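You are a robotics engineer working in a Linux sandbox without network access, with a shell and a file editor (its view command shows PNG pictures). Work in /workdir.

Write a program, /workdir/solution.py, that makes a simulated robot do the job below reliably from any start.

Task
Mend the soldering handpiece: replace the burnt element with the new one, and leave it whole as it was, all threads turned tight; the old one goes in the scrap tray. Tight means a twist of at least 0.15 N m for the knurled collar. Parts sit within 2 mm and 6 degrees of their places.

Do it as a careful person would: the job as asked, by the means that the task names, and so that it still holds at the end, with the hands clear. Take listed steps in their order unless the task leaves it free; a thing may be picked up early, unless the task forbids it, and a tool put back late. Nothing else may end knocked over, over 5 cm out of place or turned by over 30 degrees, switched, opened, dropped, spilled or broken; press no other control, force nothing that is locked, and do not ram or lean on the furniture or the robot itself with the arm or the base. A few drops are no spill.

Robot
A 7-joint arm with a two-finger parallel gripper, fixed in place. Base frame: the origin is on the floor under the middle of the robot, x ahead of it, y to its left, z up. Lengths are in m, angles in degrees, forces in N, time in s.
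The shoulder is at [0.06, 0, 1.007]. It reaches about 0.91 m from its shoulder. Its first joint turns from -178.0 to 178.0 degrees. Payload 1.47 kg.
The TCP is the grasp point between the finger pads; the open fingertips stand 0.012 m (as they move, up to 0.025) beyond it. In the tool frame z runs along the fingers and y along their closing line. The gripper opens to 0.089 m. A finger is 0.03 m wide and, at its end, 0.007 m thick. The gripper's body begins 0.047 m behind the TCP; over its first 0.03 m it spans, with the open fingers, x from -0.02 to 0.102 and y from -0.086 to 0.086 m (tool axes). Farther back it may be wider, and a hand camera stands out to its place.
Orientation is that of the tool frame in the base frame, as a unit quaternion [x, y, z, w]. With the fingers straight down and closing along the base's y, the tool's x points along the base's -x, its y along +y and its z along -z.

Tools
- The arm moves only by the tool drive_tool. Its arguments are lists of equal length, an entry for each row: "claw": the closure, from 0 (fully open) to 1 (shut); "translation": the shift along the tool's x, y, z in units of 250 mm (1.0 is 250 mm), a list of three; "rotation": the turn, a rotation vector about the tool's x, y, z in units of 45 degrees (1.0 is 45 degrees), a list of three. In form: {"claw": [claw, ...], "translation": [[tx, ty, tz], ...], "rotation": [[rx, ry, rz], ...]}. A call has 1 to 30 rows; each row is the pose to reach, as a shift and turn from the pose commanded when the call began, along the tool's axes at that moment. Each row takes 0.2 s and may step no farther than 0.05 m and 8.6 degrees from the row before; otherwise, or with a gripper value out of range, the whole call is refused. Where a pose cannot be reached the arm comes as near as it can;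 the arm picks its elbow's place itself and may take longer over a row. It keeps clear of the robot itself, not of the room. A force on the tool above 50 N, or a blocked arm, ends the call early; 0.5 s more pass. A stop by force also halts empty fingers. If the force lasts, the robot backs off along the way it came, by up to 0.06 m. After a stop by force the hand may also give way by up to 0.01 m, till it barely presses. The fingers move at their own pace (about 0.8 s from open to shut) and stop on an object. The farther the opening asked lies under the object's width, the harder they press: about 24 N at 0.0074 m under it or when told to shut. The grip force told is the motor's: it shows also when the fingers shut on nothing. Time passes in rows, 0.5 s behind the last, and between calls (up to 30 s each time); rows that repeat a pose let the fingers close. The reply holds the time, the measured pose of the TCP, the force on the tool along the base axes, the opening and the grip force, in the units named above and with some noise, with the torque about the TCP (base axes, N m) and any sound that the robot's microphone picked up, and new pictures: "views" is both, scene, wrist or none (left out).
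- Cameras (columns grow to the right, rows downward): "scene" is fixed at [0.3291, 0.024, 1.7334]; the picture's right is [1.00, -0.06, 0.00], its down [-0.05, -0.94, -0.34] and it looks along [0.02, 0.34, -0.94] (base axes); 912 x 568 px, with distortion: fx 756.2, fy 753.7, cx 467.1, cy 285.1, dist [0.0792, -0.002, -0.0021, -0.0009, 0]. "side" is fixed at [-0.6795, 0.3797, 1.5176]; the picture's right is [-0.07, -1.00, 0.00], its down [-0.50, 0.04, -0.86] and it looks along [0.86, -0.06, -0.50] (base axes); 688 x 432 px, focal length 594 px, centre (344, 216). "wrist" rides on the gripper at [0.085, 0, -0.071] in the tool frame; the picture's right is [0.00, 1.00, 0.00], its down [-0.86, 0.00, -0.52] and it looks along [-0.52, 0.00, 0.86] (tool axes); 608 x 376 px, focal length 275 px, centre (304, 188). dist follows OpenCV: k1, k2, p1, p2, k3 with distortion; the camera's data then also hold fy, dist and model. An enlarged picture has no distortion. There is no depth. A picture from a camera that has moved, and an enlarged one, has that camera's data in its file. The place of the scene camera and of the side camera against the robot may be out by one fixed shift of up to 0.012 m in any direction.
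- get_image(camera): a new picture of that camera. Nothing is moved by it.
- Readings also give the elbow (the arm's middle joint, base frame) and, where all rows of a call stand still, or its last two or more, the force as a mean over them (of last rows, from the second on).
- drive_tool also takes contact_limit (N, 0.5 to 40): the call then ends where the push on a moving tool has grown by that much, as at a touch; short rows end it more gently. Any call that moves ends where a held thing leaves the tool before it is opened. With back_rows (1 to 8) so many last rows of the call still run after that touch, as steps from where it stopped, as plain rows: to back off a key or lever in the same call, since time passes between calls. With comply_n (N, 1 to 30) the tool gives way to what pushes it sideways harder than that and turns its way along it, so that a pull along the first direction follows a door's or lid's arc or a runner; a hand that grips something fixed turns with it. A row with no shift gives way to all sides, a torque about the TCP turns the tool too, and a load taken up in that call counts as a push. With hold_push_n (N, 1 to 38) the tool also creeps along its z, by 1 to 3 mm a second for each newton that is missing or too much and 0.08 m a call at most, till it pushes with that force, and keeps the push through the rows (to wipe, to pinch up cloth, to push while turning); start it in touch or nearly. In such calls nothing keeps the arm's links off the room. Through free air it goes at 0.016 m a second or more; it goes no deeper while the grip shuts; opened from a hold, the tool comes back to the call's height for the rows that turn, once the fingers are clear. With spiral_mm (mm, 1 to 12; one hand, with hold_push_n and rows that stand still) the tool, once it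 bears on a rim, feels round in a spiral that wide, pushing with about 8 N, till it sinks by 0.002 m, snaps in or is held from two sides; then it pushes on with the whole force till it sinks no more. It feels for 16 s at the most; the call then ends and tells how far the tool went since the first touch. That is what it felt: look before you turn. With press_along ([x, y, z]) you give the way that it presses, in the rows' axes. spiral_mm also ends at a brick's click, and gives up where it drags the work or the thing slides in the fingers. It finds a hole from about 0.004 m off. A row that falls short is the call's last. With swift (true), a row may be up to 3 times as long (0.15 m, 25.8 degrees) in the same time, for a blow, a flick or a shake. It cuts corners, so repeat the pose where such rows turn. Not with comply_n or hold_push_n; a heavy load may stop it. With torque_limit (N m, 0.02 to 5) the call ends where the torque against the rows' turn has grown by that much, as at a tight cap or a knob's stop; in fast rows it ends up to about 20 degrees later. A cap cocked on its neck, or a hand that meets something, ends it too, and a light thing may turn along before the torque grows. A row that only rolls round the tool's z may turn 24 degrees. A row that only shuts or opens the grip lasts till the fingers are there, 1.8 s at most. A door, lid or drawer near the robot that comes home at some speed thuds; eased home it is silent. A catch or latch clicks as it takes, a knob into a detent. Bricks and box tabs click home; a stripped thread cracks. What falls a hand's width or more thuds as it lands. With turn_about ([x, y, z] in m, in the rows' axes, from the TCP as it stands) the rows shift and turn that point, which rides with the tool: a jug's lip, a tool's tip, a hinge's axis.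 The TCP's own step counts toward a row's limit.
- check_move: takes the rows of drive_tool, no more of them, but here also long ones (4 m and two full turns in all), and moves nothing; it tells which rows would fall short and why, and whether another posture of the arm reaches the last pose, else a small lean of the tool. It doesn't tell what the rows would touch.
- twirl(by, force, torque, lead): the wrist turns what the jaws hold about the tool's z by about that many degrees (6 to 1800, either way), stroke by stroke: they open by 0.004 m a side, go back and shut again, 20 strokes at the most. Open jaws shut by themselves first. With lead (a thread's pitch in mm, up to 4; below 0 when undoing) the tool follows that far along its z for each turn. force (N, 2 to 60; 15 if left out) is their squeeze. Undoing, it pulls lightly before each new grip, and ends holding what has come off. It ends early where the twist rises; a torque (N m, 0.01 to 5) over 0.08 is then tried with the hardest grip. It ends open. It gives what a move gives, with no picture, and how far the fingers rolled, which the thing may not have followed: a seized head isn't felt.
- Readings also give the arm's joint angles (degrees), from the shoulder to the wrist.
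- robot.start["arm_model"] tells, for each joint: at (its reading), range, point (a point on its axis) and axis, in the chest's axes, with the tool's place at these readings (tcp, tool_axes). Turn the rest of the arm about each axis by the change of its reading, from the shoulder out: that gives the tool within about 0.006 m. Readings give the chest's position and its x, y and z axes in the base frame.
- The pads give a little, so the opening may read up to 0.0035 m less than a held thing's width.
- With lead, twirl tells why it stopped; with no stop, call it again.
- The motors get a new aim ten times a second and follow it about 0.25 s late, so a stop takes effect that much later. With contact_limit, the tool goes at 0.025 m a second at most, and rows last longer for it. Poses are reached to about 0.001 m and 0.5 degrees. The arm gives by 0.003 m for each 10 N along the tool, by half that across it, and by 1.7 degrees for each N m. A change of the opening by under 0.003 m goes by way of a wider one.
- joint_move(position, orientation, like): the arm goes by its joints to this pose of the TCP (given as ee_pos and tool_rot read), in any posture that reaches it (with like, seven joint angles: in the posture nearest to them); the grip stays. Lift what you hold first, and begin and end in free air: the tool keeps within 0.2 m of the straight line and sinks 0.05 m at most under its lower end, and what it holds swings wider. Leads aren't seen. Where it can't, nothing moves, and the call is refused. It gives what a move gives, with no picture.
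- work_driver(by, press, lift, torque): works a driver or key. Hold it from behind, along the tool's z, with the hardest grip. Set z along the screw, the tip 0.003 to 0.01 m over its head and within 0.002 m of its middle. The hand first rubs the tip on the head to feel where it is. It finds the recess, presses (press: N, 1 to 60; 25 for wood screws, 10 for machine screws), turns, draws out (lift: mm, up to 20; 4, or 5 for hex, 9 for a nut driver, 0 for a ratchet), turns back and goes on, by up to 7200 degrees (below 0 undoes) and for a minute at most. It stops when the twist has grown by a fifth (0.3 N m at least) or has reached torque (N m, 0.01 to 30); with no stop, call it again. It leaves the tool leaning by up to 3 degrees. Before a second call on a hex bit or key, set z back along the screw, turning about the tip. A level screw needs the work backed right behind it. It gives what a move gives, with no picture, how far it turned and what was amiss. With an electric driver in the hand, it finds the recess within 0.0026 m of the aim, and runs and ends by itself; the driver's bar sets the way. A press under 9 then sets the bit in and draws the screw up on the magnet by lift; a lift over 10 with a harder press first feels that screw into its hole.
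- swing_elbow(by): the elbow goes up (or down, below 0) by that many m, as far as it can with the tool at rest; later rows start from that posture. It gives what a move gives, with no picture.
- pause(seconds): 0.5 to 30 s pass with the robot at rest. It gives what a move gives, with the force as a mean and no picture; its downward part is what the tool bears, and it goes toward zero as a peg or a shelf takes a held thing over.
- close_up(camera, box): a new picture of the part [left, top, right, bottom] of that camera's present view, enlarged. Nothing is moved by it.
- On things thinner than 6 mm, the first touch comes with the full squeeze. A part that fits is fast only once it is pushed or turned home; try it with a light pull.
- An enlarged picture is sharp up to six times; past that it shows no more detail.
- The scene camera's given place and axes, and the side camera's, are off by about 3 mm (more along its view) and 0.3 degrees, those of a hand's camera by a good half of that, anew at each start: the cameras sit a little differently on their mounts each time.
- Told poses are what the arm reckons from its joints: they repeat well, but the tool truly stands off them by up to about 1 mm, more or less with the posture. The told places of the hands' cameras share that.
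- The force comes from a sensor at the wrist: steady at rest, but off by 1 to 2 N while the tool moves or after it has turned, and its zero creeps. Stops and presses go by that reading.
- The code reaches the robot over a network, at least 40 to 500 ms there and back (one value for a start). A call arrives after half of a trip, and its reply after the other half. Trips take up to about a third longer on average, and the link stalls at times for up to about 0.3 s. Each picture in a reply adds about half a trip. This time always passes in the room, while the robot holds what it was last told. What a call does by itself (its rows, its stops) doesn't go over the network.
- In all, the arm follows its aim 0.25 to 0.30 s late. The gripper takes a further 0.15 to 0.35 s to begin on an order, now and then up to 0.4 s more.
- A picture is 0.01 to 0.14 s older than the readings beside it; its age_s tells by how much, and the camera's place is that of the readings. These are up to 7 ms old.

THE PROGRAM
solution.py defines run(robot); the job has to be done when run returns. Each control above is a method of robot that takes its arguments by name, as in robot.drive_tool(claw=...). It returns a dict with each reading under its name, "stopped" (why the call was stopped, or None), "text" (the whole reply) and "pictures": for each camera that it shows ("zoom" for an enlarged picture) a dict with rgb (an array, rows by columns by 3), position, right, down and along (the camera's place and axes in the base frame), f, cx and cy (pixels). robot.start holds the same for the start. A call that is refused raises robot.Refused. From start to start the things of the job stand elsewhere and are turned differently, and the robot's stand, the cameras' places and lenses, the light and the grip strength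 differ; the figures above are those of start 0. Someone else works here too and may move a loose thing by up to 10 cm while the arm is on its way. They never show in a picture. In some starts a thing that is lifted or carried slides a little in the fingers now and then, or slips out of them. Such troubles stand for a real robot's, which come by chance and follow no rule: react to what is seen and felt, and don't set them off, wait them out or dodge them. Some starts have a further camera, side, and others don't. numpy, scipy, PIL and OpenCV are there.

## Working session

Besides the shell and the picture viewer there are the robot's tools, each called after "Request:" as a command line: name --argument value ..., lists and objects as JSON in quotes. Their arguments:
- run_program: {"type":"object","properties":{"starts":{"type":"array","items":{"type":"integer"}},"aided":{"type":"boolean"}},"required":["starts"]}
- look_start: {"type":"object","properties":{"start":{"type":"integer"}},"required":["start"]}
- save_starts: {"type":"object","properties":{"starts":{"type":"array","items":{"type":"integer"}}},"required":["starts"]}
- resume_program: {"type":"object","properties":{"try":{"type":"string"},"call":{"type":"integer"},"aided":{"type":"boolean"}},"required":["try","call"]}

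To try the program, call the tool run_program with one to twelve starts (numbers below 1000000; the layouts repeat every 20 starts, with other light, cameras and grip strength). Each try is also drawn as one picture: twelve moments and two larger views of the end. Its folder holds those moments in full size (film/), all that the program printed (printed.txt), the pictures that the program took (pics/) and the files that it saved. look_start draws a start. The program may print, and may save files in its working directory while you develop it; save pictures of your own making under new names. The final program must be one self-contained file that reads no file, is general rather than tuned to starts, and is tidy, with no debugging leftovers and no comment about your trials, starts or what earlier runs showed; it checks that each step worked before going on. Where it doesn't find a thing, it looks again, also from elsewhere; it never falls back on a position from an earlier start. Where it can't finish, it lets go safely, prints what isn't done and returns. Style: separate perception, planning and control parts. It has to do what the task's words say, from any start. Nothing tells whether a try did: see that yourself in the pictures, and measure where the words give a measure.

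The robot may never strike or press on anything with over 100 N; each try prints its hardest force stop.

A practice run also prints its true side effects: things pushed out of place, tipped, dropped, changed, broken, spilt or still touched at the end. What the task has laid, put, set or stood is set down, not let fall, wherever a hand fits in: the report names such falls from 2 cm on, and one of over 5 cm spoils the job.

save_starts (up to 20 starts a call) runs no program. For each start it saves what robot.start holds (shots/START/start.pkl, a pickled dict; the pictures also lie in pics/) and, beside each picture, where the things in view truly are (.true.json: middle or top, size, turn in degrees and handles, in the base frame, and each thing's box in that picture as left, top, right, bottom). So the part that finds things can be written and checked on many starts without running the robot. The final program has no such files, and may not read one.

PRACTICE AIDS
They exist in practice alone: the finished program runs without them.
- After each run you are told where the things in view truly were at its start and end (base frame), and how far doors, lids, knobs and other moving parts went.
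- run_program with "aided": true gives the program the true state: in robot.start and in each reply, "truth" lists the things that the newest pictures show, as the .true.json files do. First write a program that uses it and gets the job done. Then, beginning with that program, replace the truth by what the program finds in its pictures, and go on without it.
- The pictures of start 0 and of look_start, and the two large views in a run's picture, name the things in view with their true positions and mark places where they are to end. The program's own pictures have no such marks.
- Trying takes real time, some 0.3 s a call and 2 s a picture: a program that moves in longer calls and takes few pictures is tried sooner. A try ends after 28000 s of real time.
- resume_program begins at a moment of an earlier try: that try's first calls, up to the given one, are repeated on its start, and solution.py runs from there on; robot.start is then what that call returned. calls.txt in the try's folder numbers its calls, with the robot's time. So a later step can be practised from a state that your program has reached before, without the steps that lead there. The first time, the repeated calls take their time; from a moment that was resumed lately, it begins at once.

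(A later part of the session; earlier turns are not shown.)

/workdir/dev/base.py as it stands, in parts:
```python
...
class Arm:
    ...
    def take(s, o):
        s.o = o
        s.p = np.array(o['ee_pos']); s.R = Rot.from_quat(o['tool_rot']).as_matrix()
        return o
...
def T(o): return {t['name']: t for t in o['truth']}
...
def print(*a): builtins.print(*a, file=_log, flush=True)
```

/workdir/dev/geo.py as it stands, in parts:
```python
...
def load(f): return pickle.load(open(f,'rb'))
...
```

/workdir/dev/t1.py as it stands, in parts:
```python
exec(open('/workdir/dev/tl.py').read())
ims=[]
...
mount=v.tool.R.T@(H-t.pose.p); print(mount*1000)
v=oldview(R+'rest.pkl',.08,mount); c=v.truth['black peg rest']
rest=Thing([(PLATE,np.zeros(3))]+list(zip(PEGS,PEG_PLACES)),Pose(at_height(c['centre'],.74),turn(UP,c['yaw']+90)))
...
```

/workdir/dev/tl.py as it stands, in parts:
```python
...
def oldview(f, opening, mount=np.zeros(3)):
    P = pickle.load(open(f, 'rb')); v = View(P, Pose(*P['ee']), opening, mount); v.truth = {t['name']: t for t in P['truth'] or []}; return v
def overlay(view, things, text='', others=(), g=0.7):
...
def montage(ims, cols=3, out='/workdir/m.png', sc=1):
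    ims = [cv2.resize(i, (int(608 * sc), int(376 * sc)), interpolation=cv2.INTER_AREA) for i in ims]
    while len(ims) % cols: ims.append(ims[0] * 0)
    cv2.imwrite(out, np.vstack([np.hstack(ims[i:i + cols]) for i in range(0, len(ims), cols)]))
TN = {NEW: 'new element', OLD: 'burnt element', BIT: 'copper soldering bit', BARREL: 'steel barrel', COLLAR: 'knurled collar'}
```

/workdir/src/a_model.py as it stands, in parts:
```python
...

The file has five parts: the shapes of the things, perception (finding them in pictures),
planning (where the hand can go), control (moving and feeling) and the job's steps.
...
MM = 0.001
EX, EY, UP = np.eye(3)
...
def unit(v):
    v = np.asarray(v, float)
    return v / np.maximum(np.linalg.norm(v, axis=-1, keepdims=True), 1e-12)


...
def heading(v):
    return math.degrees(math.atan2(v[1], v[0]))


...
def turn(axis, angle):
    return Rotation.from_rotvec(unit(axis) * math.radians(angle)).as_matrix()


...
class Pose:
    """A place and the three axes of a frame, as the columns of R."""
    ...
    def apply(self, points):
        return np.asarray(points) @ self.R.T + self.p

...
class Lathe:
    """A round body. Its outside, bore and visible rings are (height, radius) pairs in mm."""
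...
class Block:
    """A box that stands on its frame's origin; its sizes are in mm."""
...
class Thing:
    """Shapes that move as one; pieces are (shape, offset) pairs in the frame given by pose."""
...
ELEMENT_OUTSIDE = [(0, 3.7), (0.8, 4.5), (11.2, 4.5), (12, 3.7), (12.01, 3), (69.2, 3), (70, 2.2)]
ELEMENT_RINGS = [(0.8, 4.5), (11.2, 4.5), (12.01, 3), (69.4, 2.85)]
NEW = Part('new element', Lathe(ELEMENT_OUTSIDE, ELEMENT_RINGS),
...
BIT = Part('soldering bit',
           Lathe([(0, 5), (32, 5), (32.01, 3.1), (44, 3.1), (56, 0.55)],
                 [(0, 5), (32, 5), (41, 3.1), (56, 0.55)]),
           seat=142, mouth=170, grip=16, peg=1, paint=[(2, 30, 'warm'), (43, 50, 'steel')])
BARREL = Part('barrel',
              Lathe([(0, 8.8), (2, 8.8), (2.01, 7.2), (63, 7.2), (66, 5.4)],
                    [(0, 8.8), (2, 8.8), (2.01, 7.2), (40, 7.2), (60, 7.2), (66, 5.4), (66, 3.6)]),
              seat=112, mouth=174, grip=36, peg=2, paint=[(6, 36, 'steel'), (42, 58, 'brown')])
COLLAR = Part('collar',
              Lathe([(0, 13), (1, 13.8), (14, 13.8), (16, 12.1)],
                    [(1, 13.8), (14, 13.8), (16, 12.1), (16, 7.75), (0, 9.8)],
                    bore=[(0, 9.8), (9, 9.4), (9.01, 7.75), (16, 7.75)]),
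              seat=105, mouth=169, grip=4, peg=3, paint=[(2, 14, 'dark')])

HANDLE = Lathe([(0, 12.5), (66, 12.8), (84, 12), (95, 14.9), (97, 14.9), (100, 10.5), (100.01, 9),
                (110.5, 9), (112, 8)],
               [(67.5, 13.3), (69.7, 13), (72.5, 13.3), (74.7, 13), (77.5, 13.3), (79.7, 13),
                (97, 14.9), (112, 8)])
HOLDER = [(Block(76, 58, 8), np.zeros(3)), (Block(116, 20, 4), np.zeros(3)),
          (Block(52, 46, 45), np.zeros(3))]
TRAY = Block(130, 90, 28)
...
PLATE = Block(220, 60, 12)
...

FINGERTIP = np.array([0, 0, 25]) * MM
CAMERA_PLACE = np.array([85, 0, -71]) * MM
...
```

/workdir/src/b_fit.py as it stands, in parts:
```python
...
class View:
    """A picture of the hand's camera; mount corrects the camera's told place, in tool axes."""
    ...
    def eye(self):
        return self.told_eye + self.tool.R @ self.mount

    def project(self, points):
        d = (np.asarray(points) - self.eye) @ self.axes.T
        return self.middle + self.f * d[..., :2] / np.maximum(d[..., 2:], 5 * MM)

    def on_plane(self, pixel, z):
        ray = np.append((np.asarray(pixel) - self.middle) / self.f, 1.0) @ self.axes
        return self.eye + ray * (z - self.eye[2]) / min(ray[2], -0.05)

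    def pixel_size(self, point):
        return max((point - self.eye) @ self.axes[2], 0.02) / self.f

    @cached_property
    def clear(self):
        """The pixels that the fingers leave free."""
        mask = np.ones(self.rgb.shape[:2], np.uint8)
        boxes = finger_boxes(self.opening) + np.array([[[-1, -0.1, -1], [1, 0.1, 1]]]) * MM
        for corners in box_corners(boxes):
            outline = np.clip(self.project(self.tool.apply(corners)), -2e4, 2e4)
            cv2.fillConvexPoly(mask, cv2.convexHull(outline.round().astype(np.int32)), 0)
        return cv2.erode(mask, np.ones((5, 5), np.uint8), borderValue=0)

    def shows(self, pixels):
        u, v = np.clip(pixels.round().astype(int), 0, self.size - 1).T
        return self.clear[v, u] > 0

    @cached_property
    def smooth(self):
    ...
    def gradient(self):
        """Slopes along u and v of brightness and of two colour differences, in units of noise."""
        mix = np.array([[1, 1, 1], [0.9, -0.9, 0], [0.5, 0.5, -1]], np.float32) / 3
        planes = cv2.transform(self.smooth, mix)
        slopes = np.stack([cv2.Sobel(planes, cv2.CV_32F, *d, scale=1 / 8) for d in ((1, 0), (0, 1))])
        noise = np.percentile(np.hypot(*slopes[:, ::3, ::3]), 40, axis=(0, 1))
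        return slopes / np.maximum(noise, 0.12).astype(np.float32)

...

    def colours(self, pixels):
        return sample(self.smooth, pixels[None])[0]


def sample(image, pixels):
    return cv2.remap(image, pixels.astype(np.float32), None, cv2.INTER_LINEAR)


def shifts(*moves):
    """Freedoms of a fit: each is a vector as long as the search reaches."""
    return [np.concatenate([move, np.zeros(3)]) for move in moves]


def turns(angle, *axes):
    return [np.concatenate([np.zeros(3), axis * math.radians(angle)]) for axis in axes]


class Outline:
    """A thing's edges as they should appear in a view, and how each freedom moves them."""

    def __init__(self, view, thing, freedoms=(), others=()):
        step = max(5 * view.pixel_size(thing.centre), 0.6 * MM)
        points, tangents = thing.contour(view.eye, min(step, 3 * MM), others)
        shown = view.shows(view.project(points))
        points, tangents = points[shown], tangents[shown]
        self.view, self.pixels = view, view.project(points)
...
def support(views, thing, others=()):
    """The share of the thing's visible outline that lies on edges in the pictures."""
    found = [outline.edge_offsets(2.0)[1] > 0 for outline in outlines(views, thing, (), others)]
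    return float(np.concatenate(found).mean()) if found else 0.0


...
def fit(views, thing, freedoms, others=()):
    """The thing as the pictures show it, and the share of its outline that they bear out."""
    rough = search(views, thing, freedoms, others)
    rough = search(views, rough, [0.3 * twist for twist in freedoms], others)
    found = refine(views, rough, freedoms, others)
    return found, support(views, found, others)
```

View /workdir/m.png

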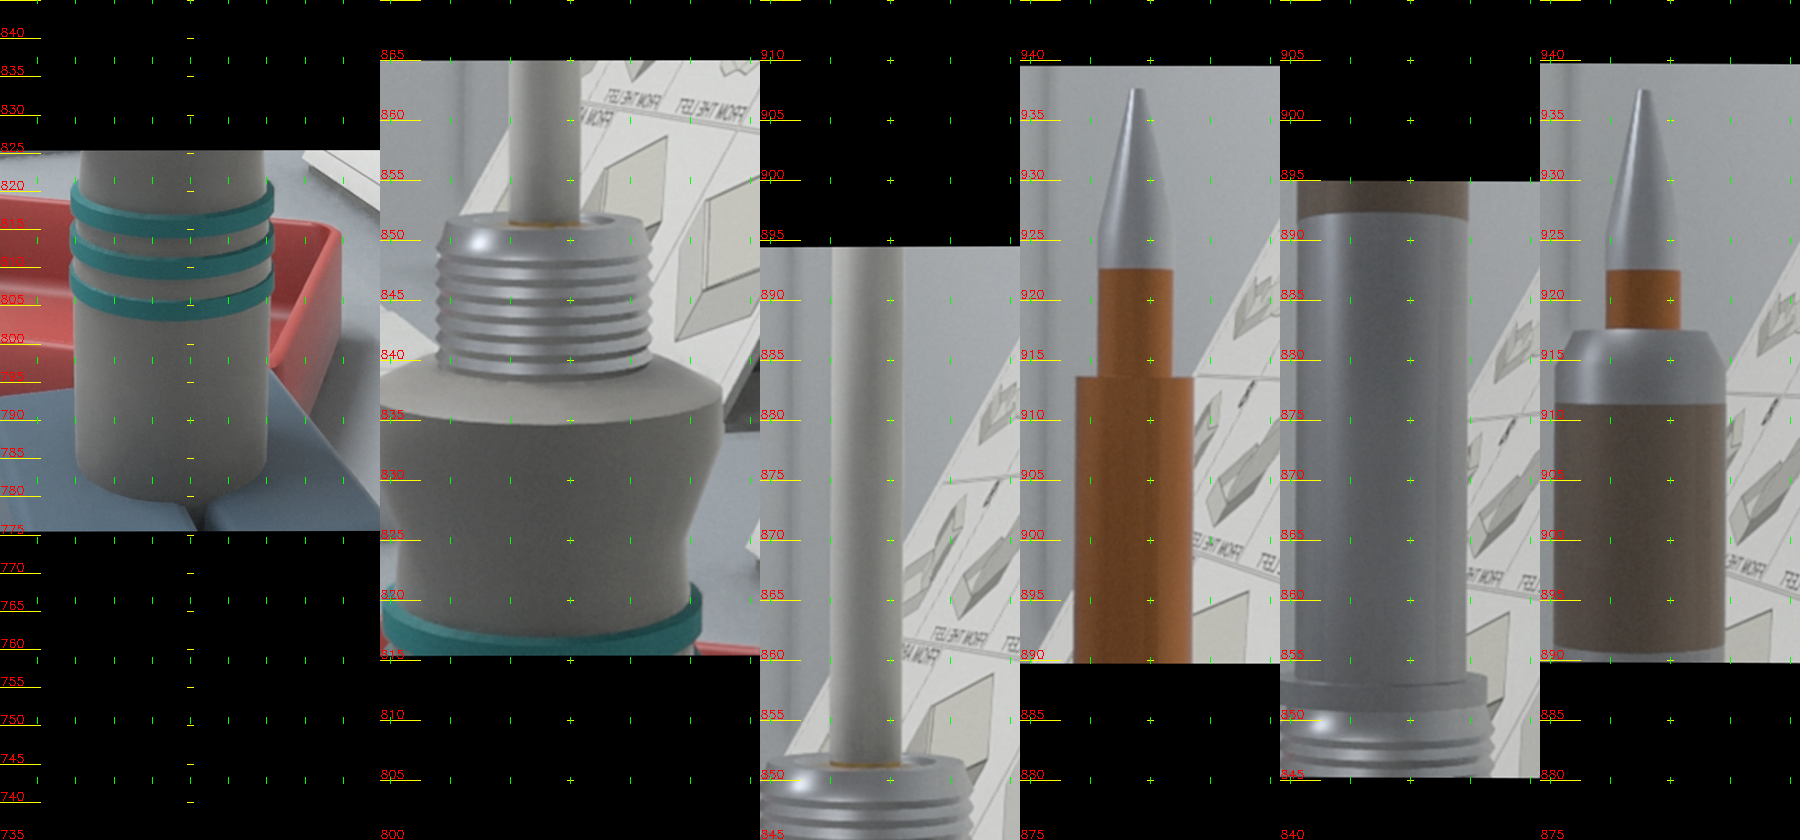

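```bash
cd /workdir && python3 - <<'E'
import re
p='src/b_fit.py'; s=open(p).read()
s=s.replace("""        u, v = np.clip(pixels.round().astype(int), 0, self.size - 1).T
        return self.clear[v, u] > 0
""","""        pixels = np.clip(pixels.round().astype(int), 0, self.size - 1)
        return self.clear[pixels[..., 1], pixels[..., 0]] > 0
""")
s=s.replace("""    def colours(self, pixels):
        return sample(self.smooth, pixels[None])[0]
""","""    @cached_property
    def tones(self):
        \"\"\"The logarithms of red, green and blue, less the picture's brightness and colour cast.\"\"\"
        logs = np.log(self.smooth + 8)
        free = logs[self.clear > 0][::7]
        grey = free.mean(1, keepdims=True)
        return logs - np.median(free - grey, axis=0) - np.median(grey)
""")
open(p,'w').write(s)
E
cat > src/c_find.py <<'E'


REDNESS = np.array([1.0, -0.5, -0.5])
BLUENESS = np.array([-3.0, 0.0, 2.5])
DARKNESS = np.array([-1.0, -1.0, -1.0]) / 3


class GroundMap:
    """A view redrawn as seen from straight above, on a level plane."""

    CELL = 2 * MM

    def __init__(self, view, z):
        steps = np.arange(-230, 231) * self.CELL
        centre = view.on_plane(view.size / 2, z)
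        self.points = centre + EX * steps[None, :, None] + EY * steps[:, None, None]
        pixels = view.project(self.points)
        self.shown = cv2.erode(view.shows(pixels).astype(np.uint8), np.ones((5, 5))) > 0
        self.tones = cv2.GaussianBlur(sample(view.tones, pixels), (0, 0), 1.0)

    def slopes(self, tone):
        """The way in which the tone rises, near unit length on every clear edge."""
        slopes = np.array(np.gradient(self.tones @ tone)[::-1]) * self.shown
        return slopes / (np.hypot(*slopes) + 0.02)

    def rectangles(self, tone, block, count):
        """The poses at which the block's outline best encloses a patch of the tone."""
        dx, dy = self.slopes(tone)
        inflow = -(np.gradient(dx, axis=1) + np.gradient(dy, axis=0)).astype(np.float32)
        reach = int(np.hypot(*block.high[:2]) / self.CELL) + 2
        offsets = self.points[:2 * reach + 1, :2 * reach + 1] - self.points[reach, reach]
        axes = [turn(UP, angle) for angle in range(0, 180, 3)]
        insides = [(block.high - np.abs(offsets @ R))[..., :2].min(-1) / self.CELL for R in axes]
        merits = np.array([cv2.filter2D(inflow, -1, np.clip(k + 0.5, 0, 1)) for k in insides])
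        merit, poses = merits.max(0), []
        for _ in range(count):
            v, u = np.unravel_index(merit.argmax(), merit.shape)
            poses.append(Pose(self.points[v, u] - UP * block.high[2], axes[merits[:, v, u].argmax()]))
            cv2.circle(merit, (int(u), int(v)), int(40 * MM / self.CELL), 0, -1)
        return poses


def best_fit(views, guesses, freedoms, others=(), least=0.55):
    """The best of the fits that begin at the guesses, or None if the pictures bear none out."""
    fits = [fit(views, guess, freedoms, others) for guess in guesses]
    thing, share = max(fits, key=lambda found: found[1], default=(None, 0.0))
    return thing if share >= least else None


def spot_tray(view):
    """Roughly where the tray is, from the largest red patch and its size; None if there is none."""
    red = (view.tones @ REDNESS > 0.5).astype(np.uint8) * view.clear
    patches, _ = cv2.findContours(cv2.morphologyEx(red, cv2.MORPH_OPEN, np.ones((5, 5))),
                                  cv2.RETR_EXTERNAL, cv2.CHAIN_APPROX_SIMPLE)
    patch = max(patches, key=cv2.contourArea, default=None)
    if patch is None or cv2.contourArea(patch) < 400:
        return None
    rays = np.array([view.on_plane(p, view.eye[2] - 1) - view.eye for p in patch[:, 0]])
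    middle, sides, _ = cv2.minAreaRect(rays[:, :2].astype(np.float32))
    return view.eye + np.append(middle, -1) * math.sqrt(4 * TRAY.high[:2].prod() / np.prod(sides))


def find_tray(view, bench, doubt=0.0):
    """The tray; the bench's height may be out by doubt."""
    pose, = GroundMap(view, bench + TRAY.high[2]).rectangles(REDNESS, TRAY, 1)
    freedoms = on_bench(12 * MM, 8) + shifts(unit(pose.p - view.eye) * doubt)
    return best_fit([view], [Thing([(TRAY, np.zeros(3))], pose)], freedoms)


def find_plate(view, bench):
    """The rest's plate, with either end first."""
    poses = GroundMap(view, bench + PLATE.high[2]).rectangles(DARKNESS, PLATE, 2)
    return best_fit([view], [Thing([(PLATE, np.zeros(3))], pose) for pose in poses],
                    on_bench(10 * MM, 4), least=0.7)


def find_handpiece(views, bench):
    """The whole handpiece: it stands in a blue holder and has to show in all the views."""
    poses = GroundMap(views[-1], bench + HOLDER_BULK.high[2]).rectangles(BLUENESS, HOLDER_BULK, 5)
    return best_fit(views, [handpiece_at(pose, (COLLAR, BARREL, BIT)) for pose in poses],
                    shifts(*np.diag([20, 20, 15]) * MM))


def find_leaflet(view, bench, start, outward):
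    """A pose on the foot of the pale board beyond start, with x pointing behind it, or None."""
    ground = GroundMap(view, bench)
    offsets = ground.points - start
    brightness = ground.tones[..., 0]
    near = ground.shown & (np.linalg.norm(offsets, axis=-1) < 0.15)
    paler = np.clip((brightness - np.percentile(brightness[near], 65)) / 0.15, 0, 1)
    slopes = ground.slopes(EX) * paler
    merit, foot = 0.15, None
    for angle in np.arange(-50, 50, 1.5):
        axes = turn(UP, outward + angle)
        cells = np.clip(offsets @ axes[:, 0] / ground.CELL, 0, 250).astype(int)
        rise = np.bincount(cells.ravel(), np.tensordot(axes[:2, 0], slopes, 1).ravel(), 251)
        rise = np.convolve(rise, np.ones(3) / 3, 'same')[40:-2] * ground.CELL
        first = np.argmax(rise >= 0.7 * rise.max())
        if rise.max() > merit:
            merit, foot = rise.max(), Pose(start + axes[:, 0] * (first + 40) * ground.CELL, axes)
    return foot
E
python3 - <<'E'
p='/workdir/src/b_fit.py'; s=open(p).read()
s=s.replace('''class Outline:''','''def on_bench(reach, angle):
    return shifts(EX * reach, EY * reach) + turns(angle, UP)


class Outline:''')
open(p,'w').write(s)
p='/workdir/src/a_model.py'; s=open(p).read()
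s=s.replace('''HANDLE = Lathe([(0, 12.5), (66, 12.8), (84, 12), (95, 14.9), (97, 14.9), (100, 10.5), (100.01, 9),
                (110.5, 9), (112, 8)],
               [(67.5, 13.3), (69.7, 13), (72.5, 13.3), (74.7, 13), (77.5, 13.3), (79.7, 13),
                (97, 14.9), (112, 8)])
''','''HANDLE = Lathe([(0, 12.5), (21, 12.8), (39, 12), (50, 14.9), (52, 14.9), (55, 10.5), (55.01, 9),
                (65.5, 9), (67, 8)],
               [(22.5, 13.3), (24.7, 13), (27.5, 13.3), (29.7, 13), (32.5, 13.3), (34.7, 13),
                (52, 14.9), (67, 8), (67, 5.7)], bore=[(54.9, 0), (55, 4.7), (66, 4.7), (67, 5.7)])
HANDLE_FOOT = 45 * MM
HOLDER_BULK = Block(70, 58, 25)
''')
s=s.replace('''(12.01, 3), (69.4, 2.85)]''','''(12.01, 3), (69.2, 3)]''')
s=s.replace('''FINGERTIP = np''','''
def handpiece_at(pose, parts):
    pieces = [(HANDLE, UP * HANDLE_FOOT)] + [(part.shape, UP * part.seat) for part in parts]
    return Thing(pieces, pose, UP * BARREL.seat)


FINGERTIP = np''')
open(p,'w').write(s)
E
cat > dev/t2.py <<'E'
exec(open('/workdir/dev/tl.py').read())
for i in range(20):
    s=pickle.load(open(f'shots/{i}/start.pkl','rb')); T={}
    for c in('scene','side','wrist'):
        for t in json.load(open(f'shots/{i}/pics/000_{c}.true.json'))['things']: T[t['name']]=t
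    v=View(s['pictures']['wrist'],Pose(s['ee_pos'],Rotation.from_quat(s['tool_rot']).as_matrix()),s['width'],np.zeros(3))
    p=spot_tray(v); print(i,None if p is None else (p-T['scrap']['top'])*1000)
ims=[]
for f in sorted(glob.glob('runs/007_start*/over.pkl')):
    t0=time.time(); v=oldview(f,.0887); v2=oldview(f.replace('over','rest'),.08); T=v.truth
    p=spot_tray(v); tray=find_tray(v,p[2]-.028,.04); b=tray.pose.p[2]
    pl=find_plate(v,b); hp=find_handpiece([v],b)
    lf=find_leaflet(v,b,hp.pose.p,heading(hp.pose.p))
    print(f,(p-T['scrap']['top'])*1000,(tray.pose.p-T['scrap']['top'])*1000,pl and (pl.pose.p-T['black peg rest']['centre'])*1000,(hp.pose.p+UP*.113-T['knurled collar']['centre'])*1000,[t and round(support([v],t),2) for t in (tray,pl,hp)],lf and heading(lf.R[:,0]),time.time()-t0)
    im=overlay(v,[t for t in (tray,pl,hp) if t])
    if lf: cv2.line(im,*[tuple(q) for q in v.project(lf.apply([[0,-.2,0],[0,.2,0]])).astype(int)],(0,0,255),1)
    ims.append(im)
montage(ims)
E
python3 dev/t2.py
```

```text
0 [-40.7   11.53  51.39]
1 [-2.56  1.38 23.35]
2 [-21.74  -2.63  43.  ]
3 [-28.27 -33.96  52.42]
4 [ 0.06 -4.12 28.4 ]
5 [-15.39 -23.18  47.27]
6 [-21.2   -9.22  39.32]
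7 [-20.49   1.43  44.77]
8 [-5.47 -7.71 34.5 ]
9 [-1.42  0.61 21.86]
10 [ 0.89  0.76 21.4 ]
11 [-33.77  11.78  51.84]
12 [-22.51 -29.89  58.21]
13 [-69.49  11.74  62.65]
14 [-2.05 -8.9  33.06]
15 [-10.98  -4.71  35.09]
16 [-43.41  10.38  52.55]
17 [-23.81  17.56  46.58]
18 [-4.18  4.74 26.87]
19 [-2.85  1.79 27.52]
runs/007_start23/over.pkl [-6.06 -1.55 28.  ] [  5.43  -0.49 -17.9 ] [ -1.78  -2.92 -29.9 ] [-1.68 -1.46  0.44] [0.87, 0.92, 0.79] 44.83343019553567 4.045424699783325
runs/007_start24/over.pkl [-6.27  1.14 24.47] [-2.94  0.93 -7.32] [ -0.76   1.19 -19.32] [ 0.24  1.98 -6.63] [0.79, 0.96, 0.8] 43.189740799737336 4.314956426620483
runs/007_start26/over.pkl [-5.35  5.7  29.55] [  8.32   2.83 -18.41] [  1.1   10.83 -30.41] [ 2.1   4.4  -3.41] [0.8, 0.89, 0.8] 44.994548655889055 4.3915417194366455
runs/007_start29/over.pkl [-2.48  0.51 22.23] [ -2.59   1.25 -10.86] [ -3.74   1.16 -22.86] [  0.75   3.87 -12.16] [0.93, 0.98, 0.81] 45.16423676132705 4.6413633823394775
runs/007_start30/over.pkl [-3.3   2.33 26.61] [-1.34  0.88 -5.82] [  0.09   0.31 -17.82] [ 1.77  3.67 -9.5 ] [0.71, 0.98, 0.85] 48.74230875385723 4.053260564804077
runs/007_start34/over.pkl [-0.96  3.97 29.12] [-0.49  2.66  0.68] [  0.6    0.17 -11.32] [ 0.28  1.51 -0.23] [0.69, 0.97, 0.77] 44.22301036638479 3.771331787109375
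runs/007_start35/over.pkl [-3.14 -0.08 28.01] [  4.09   0.09 -11.87] [  1.22  -0.37 -23.87] [ 1.91  0.12 -5.13] [0.92, 1.0, 0.83] 45.43246642758462 3.9430599212646484
runs/007_start39/over.pkl [-1.43 -1.08 20.12] [-1.32 -0.46 -9.52] [ -2.59  -0.86 -21.52] [-0.65 -0.43 -4.18] [0.96, 0.97, 0.83] 44.62820967831273 3.7963366508483887
```

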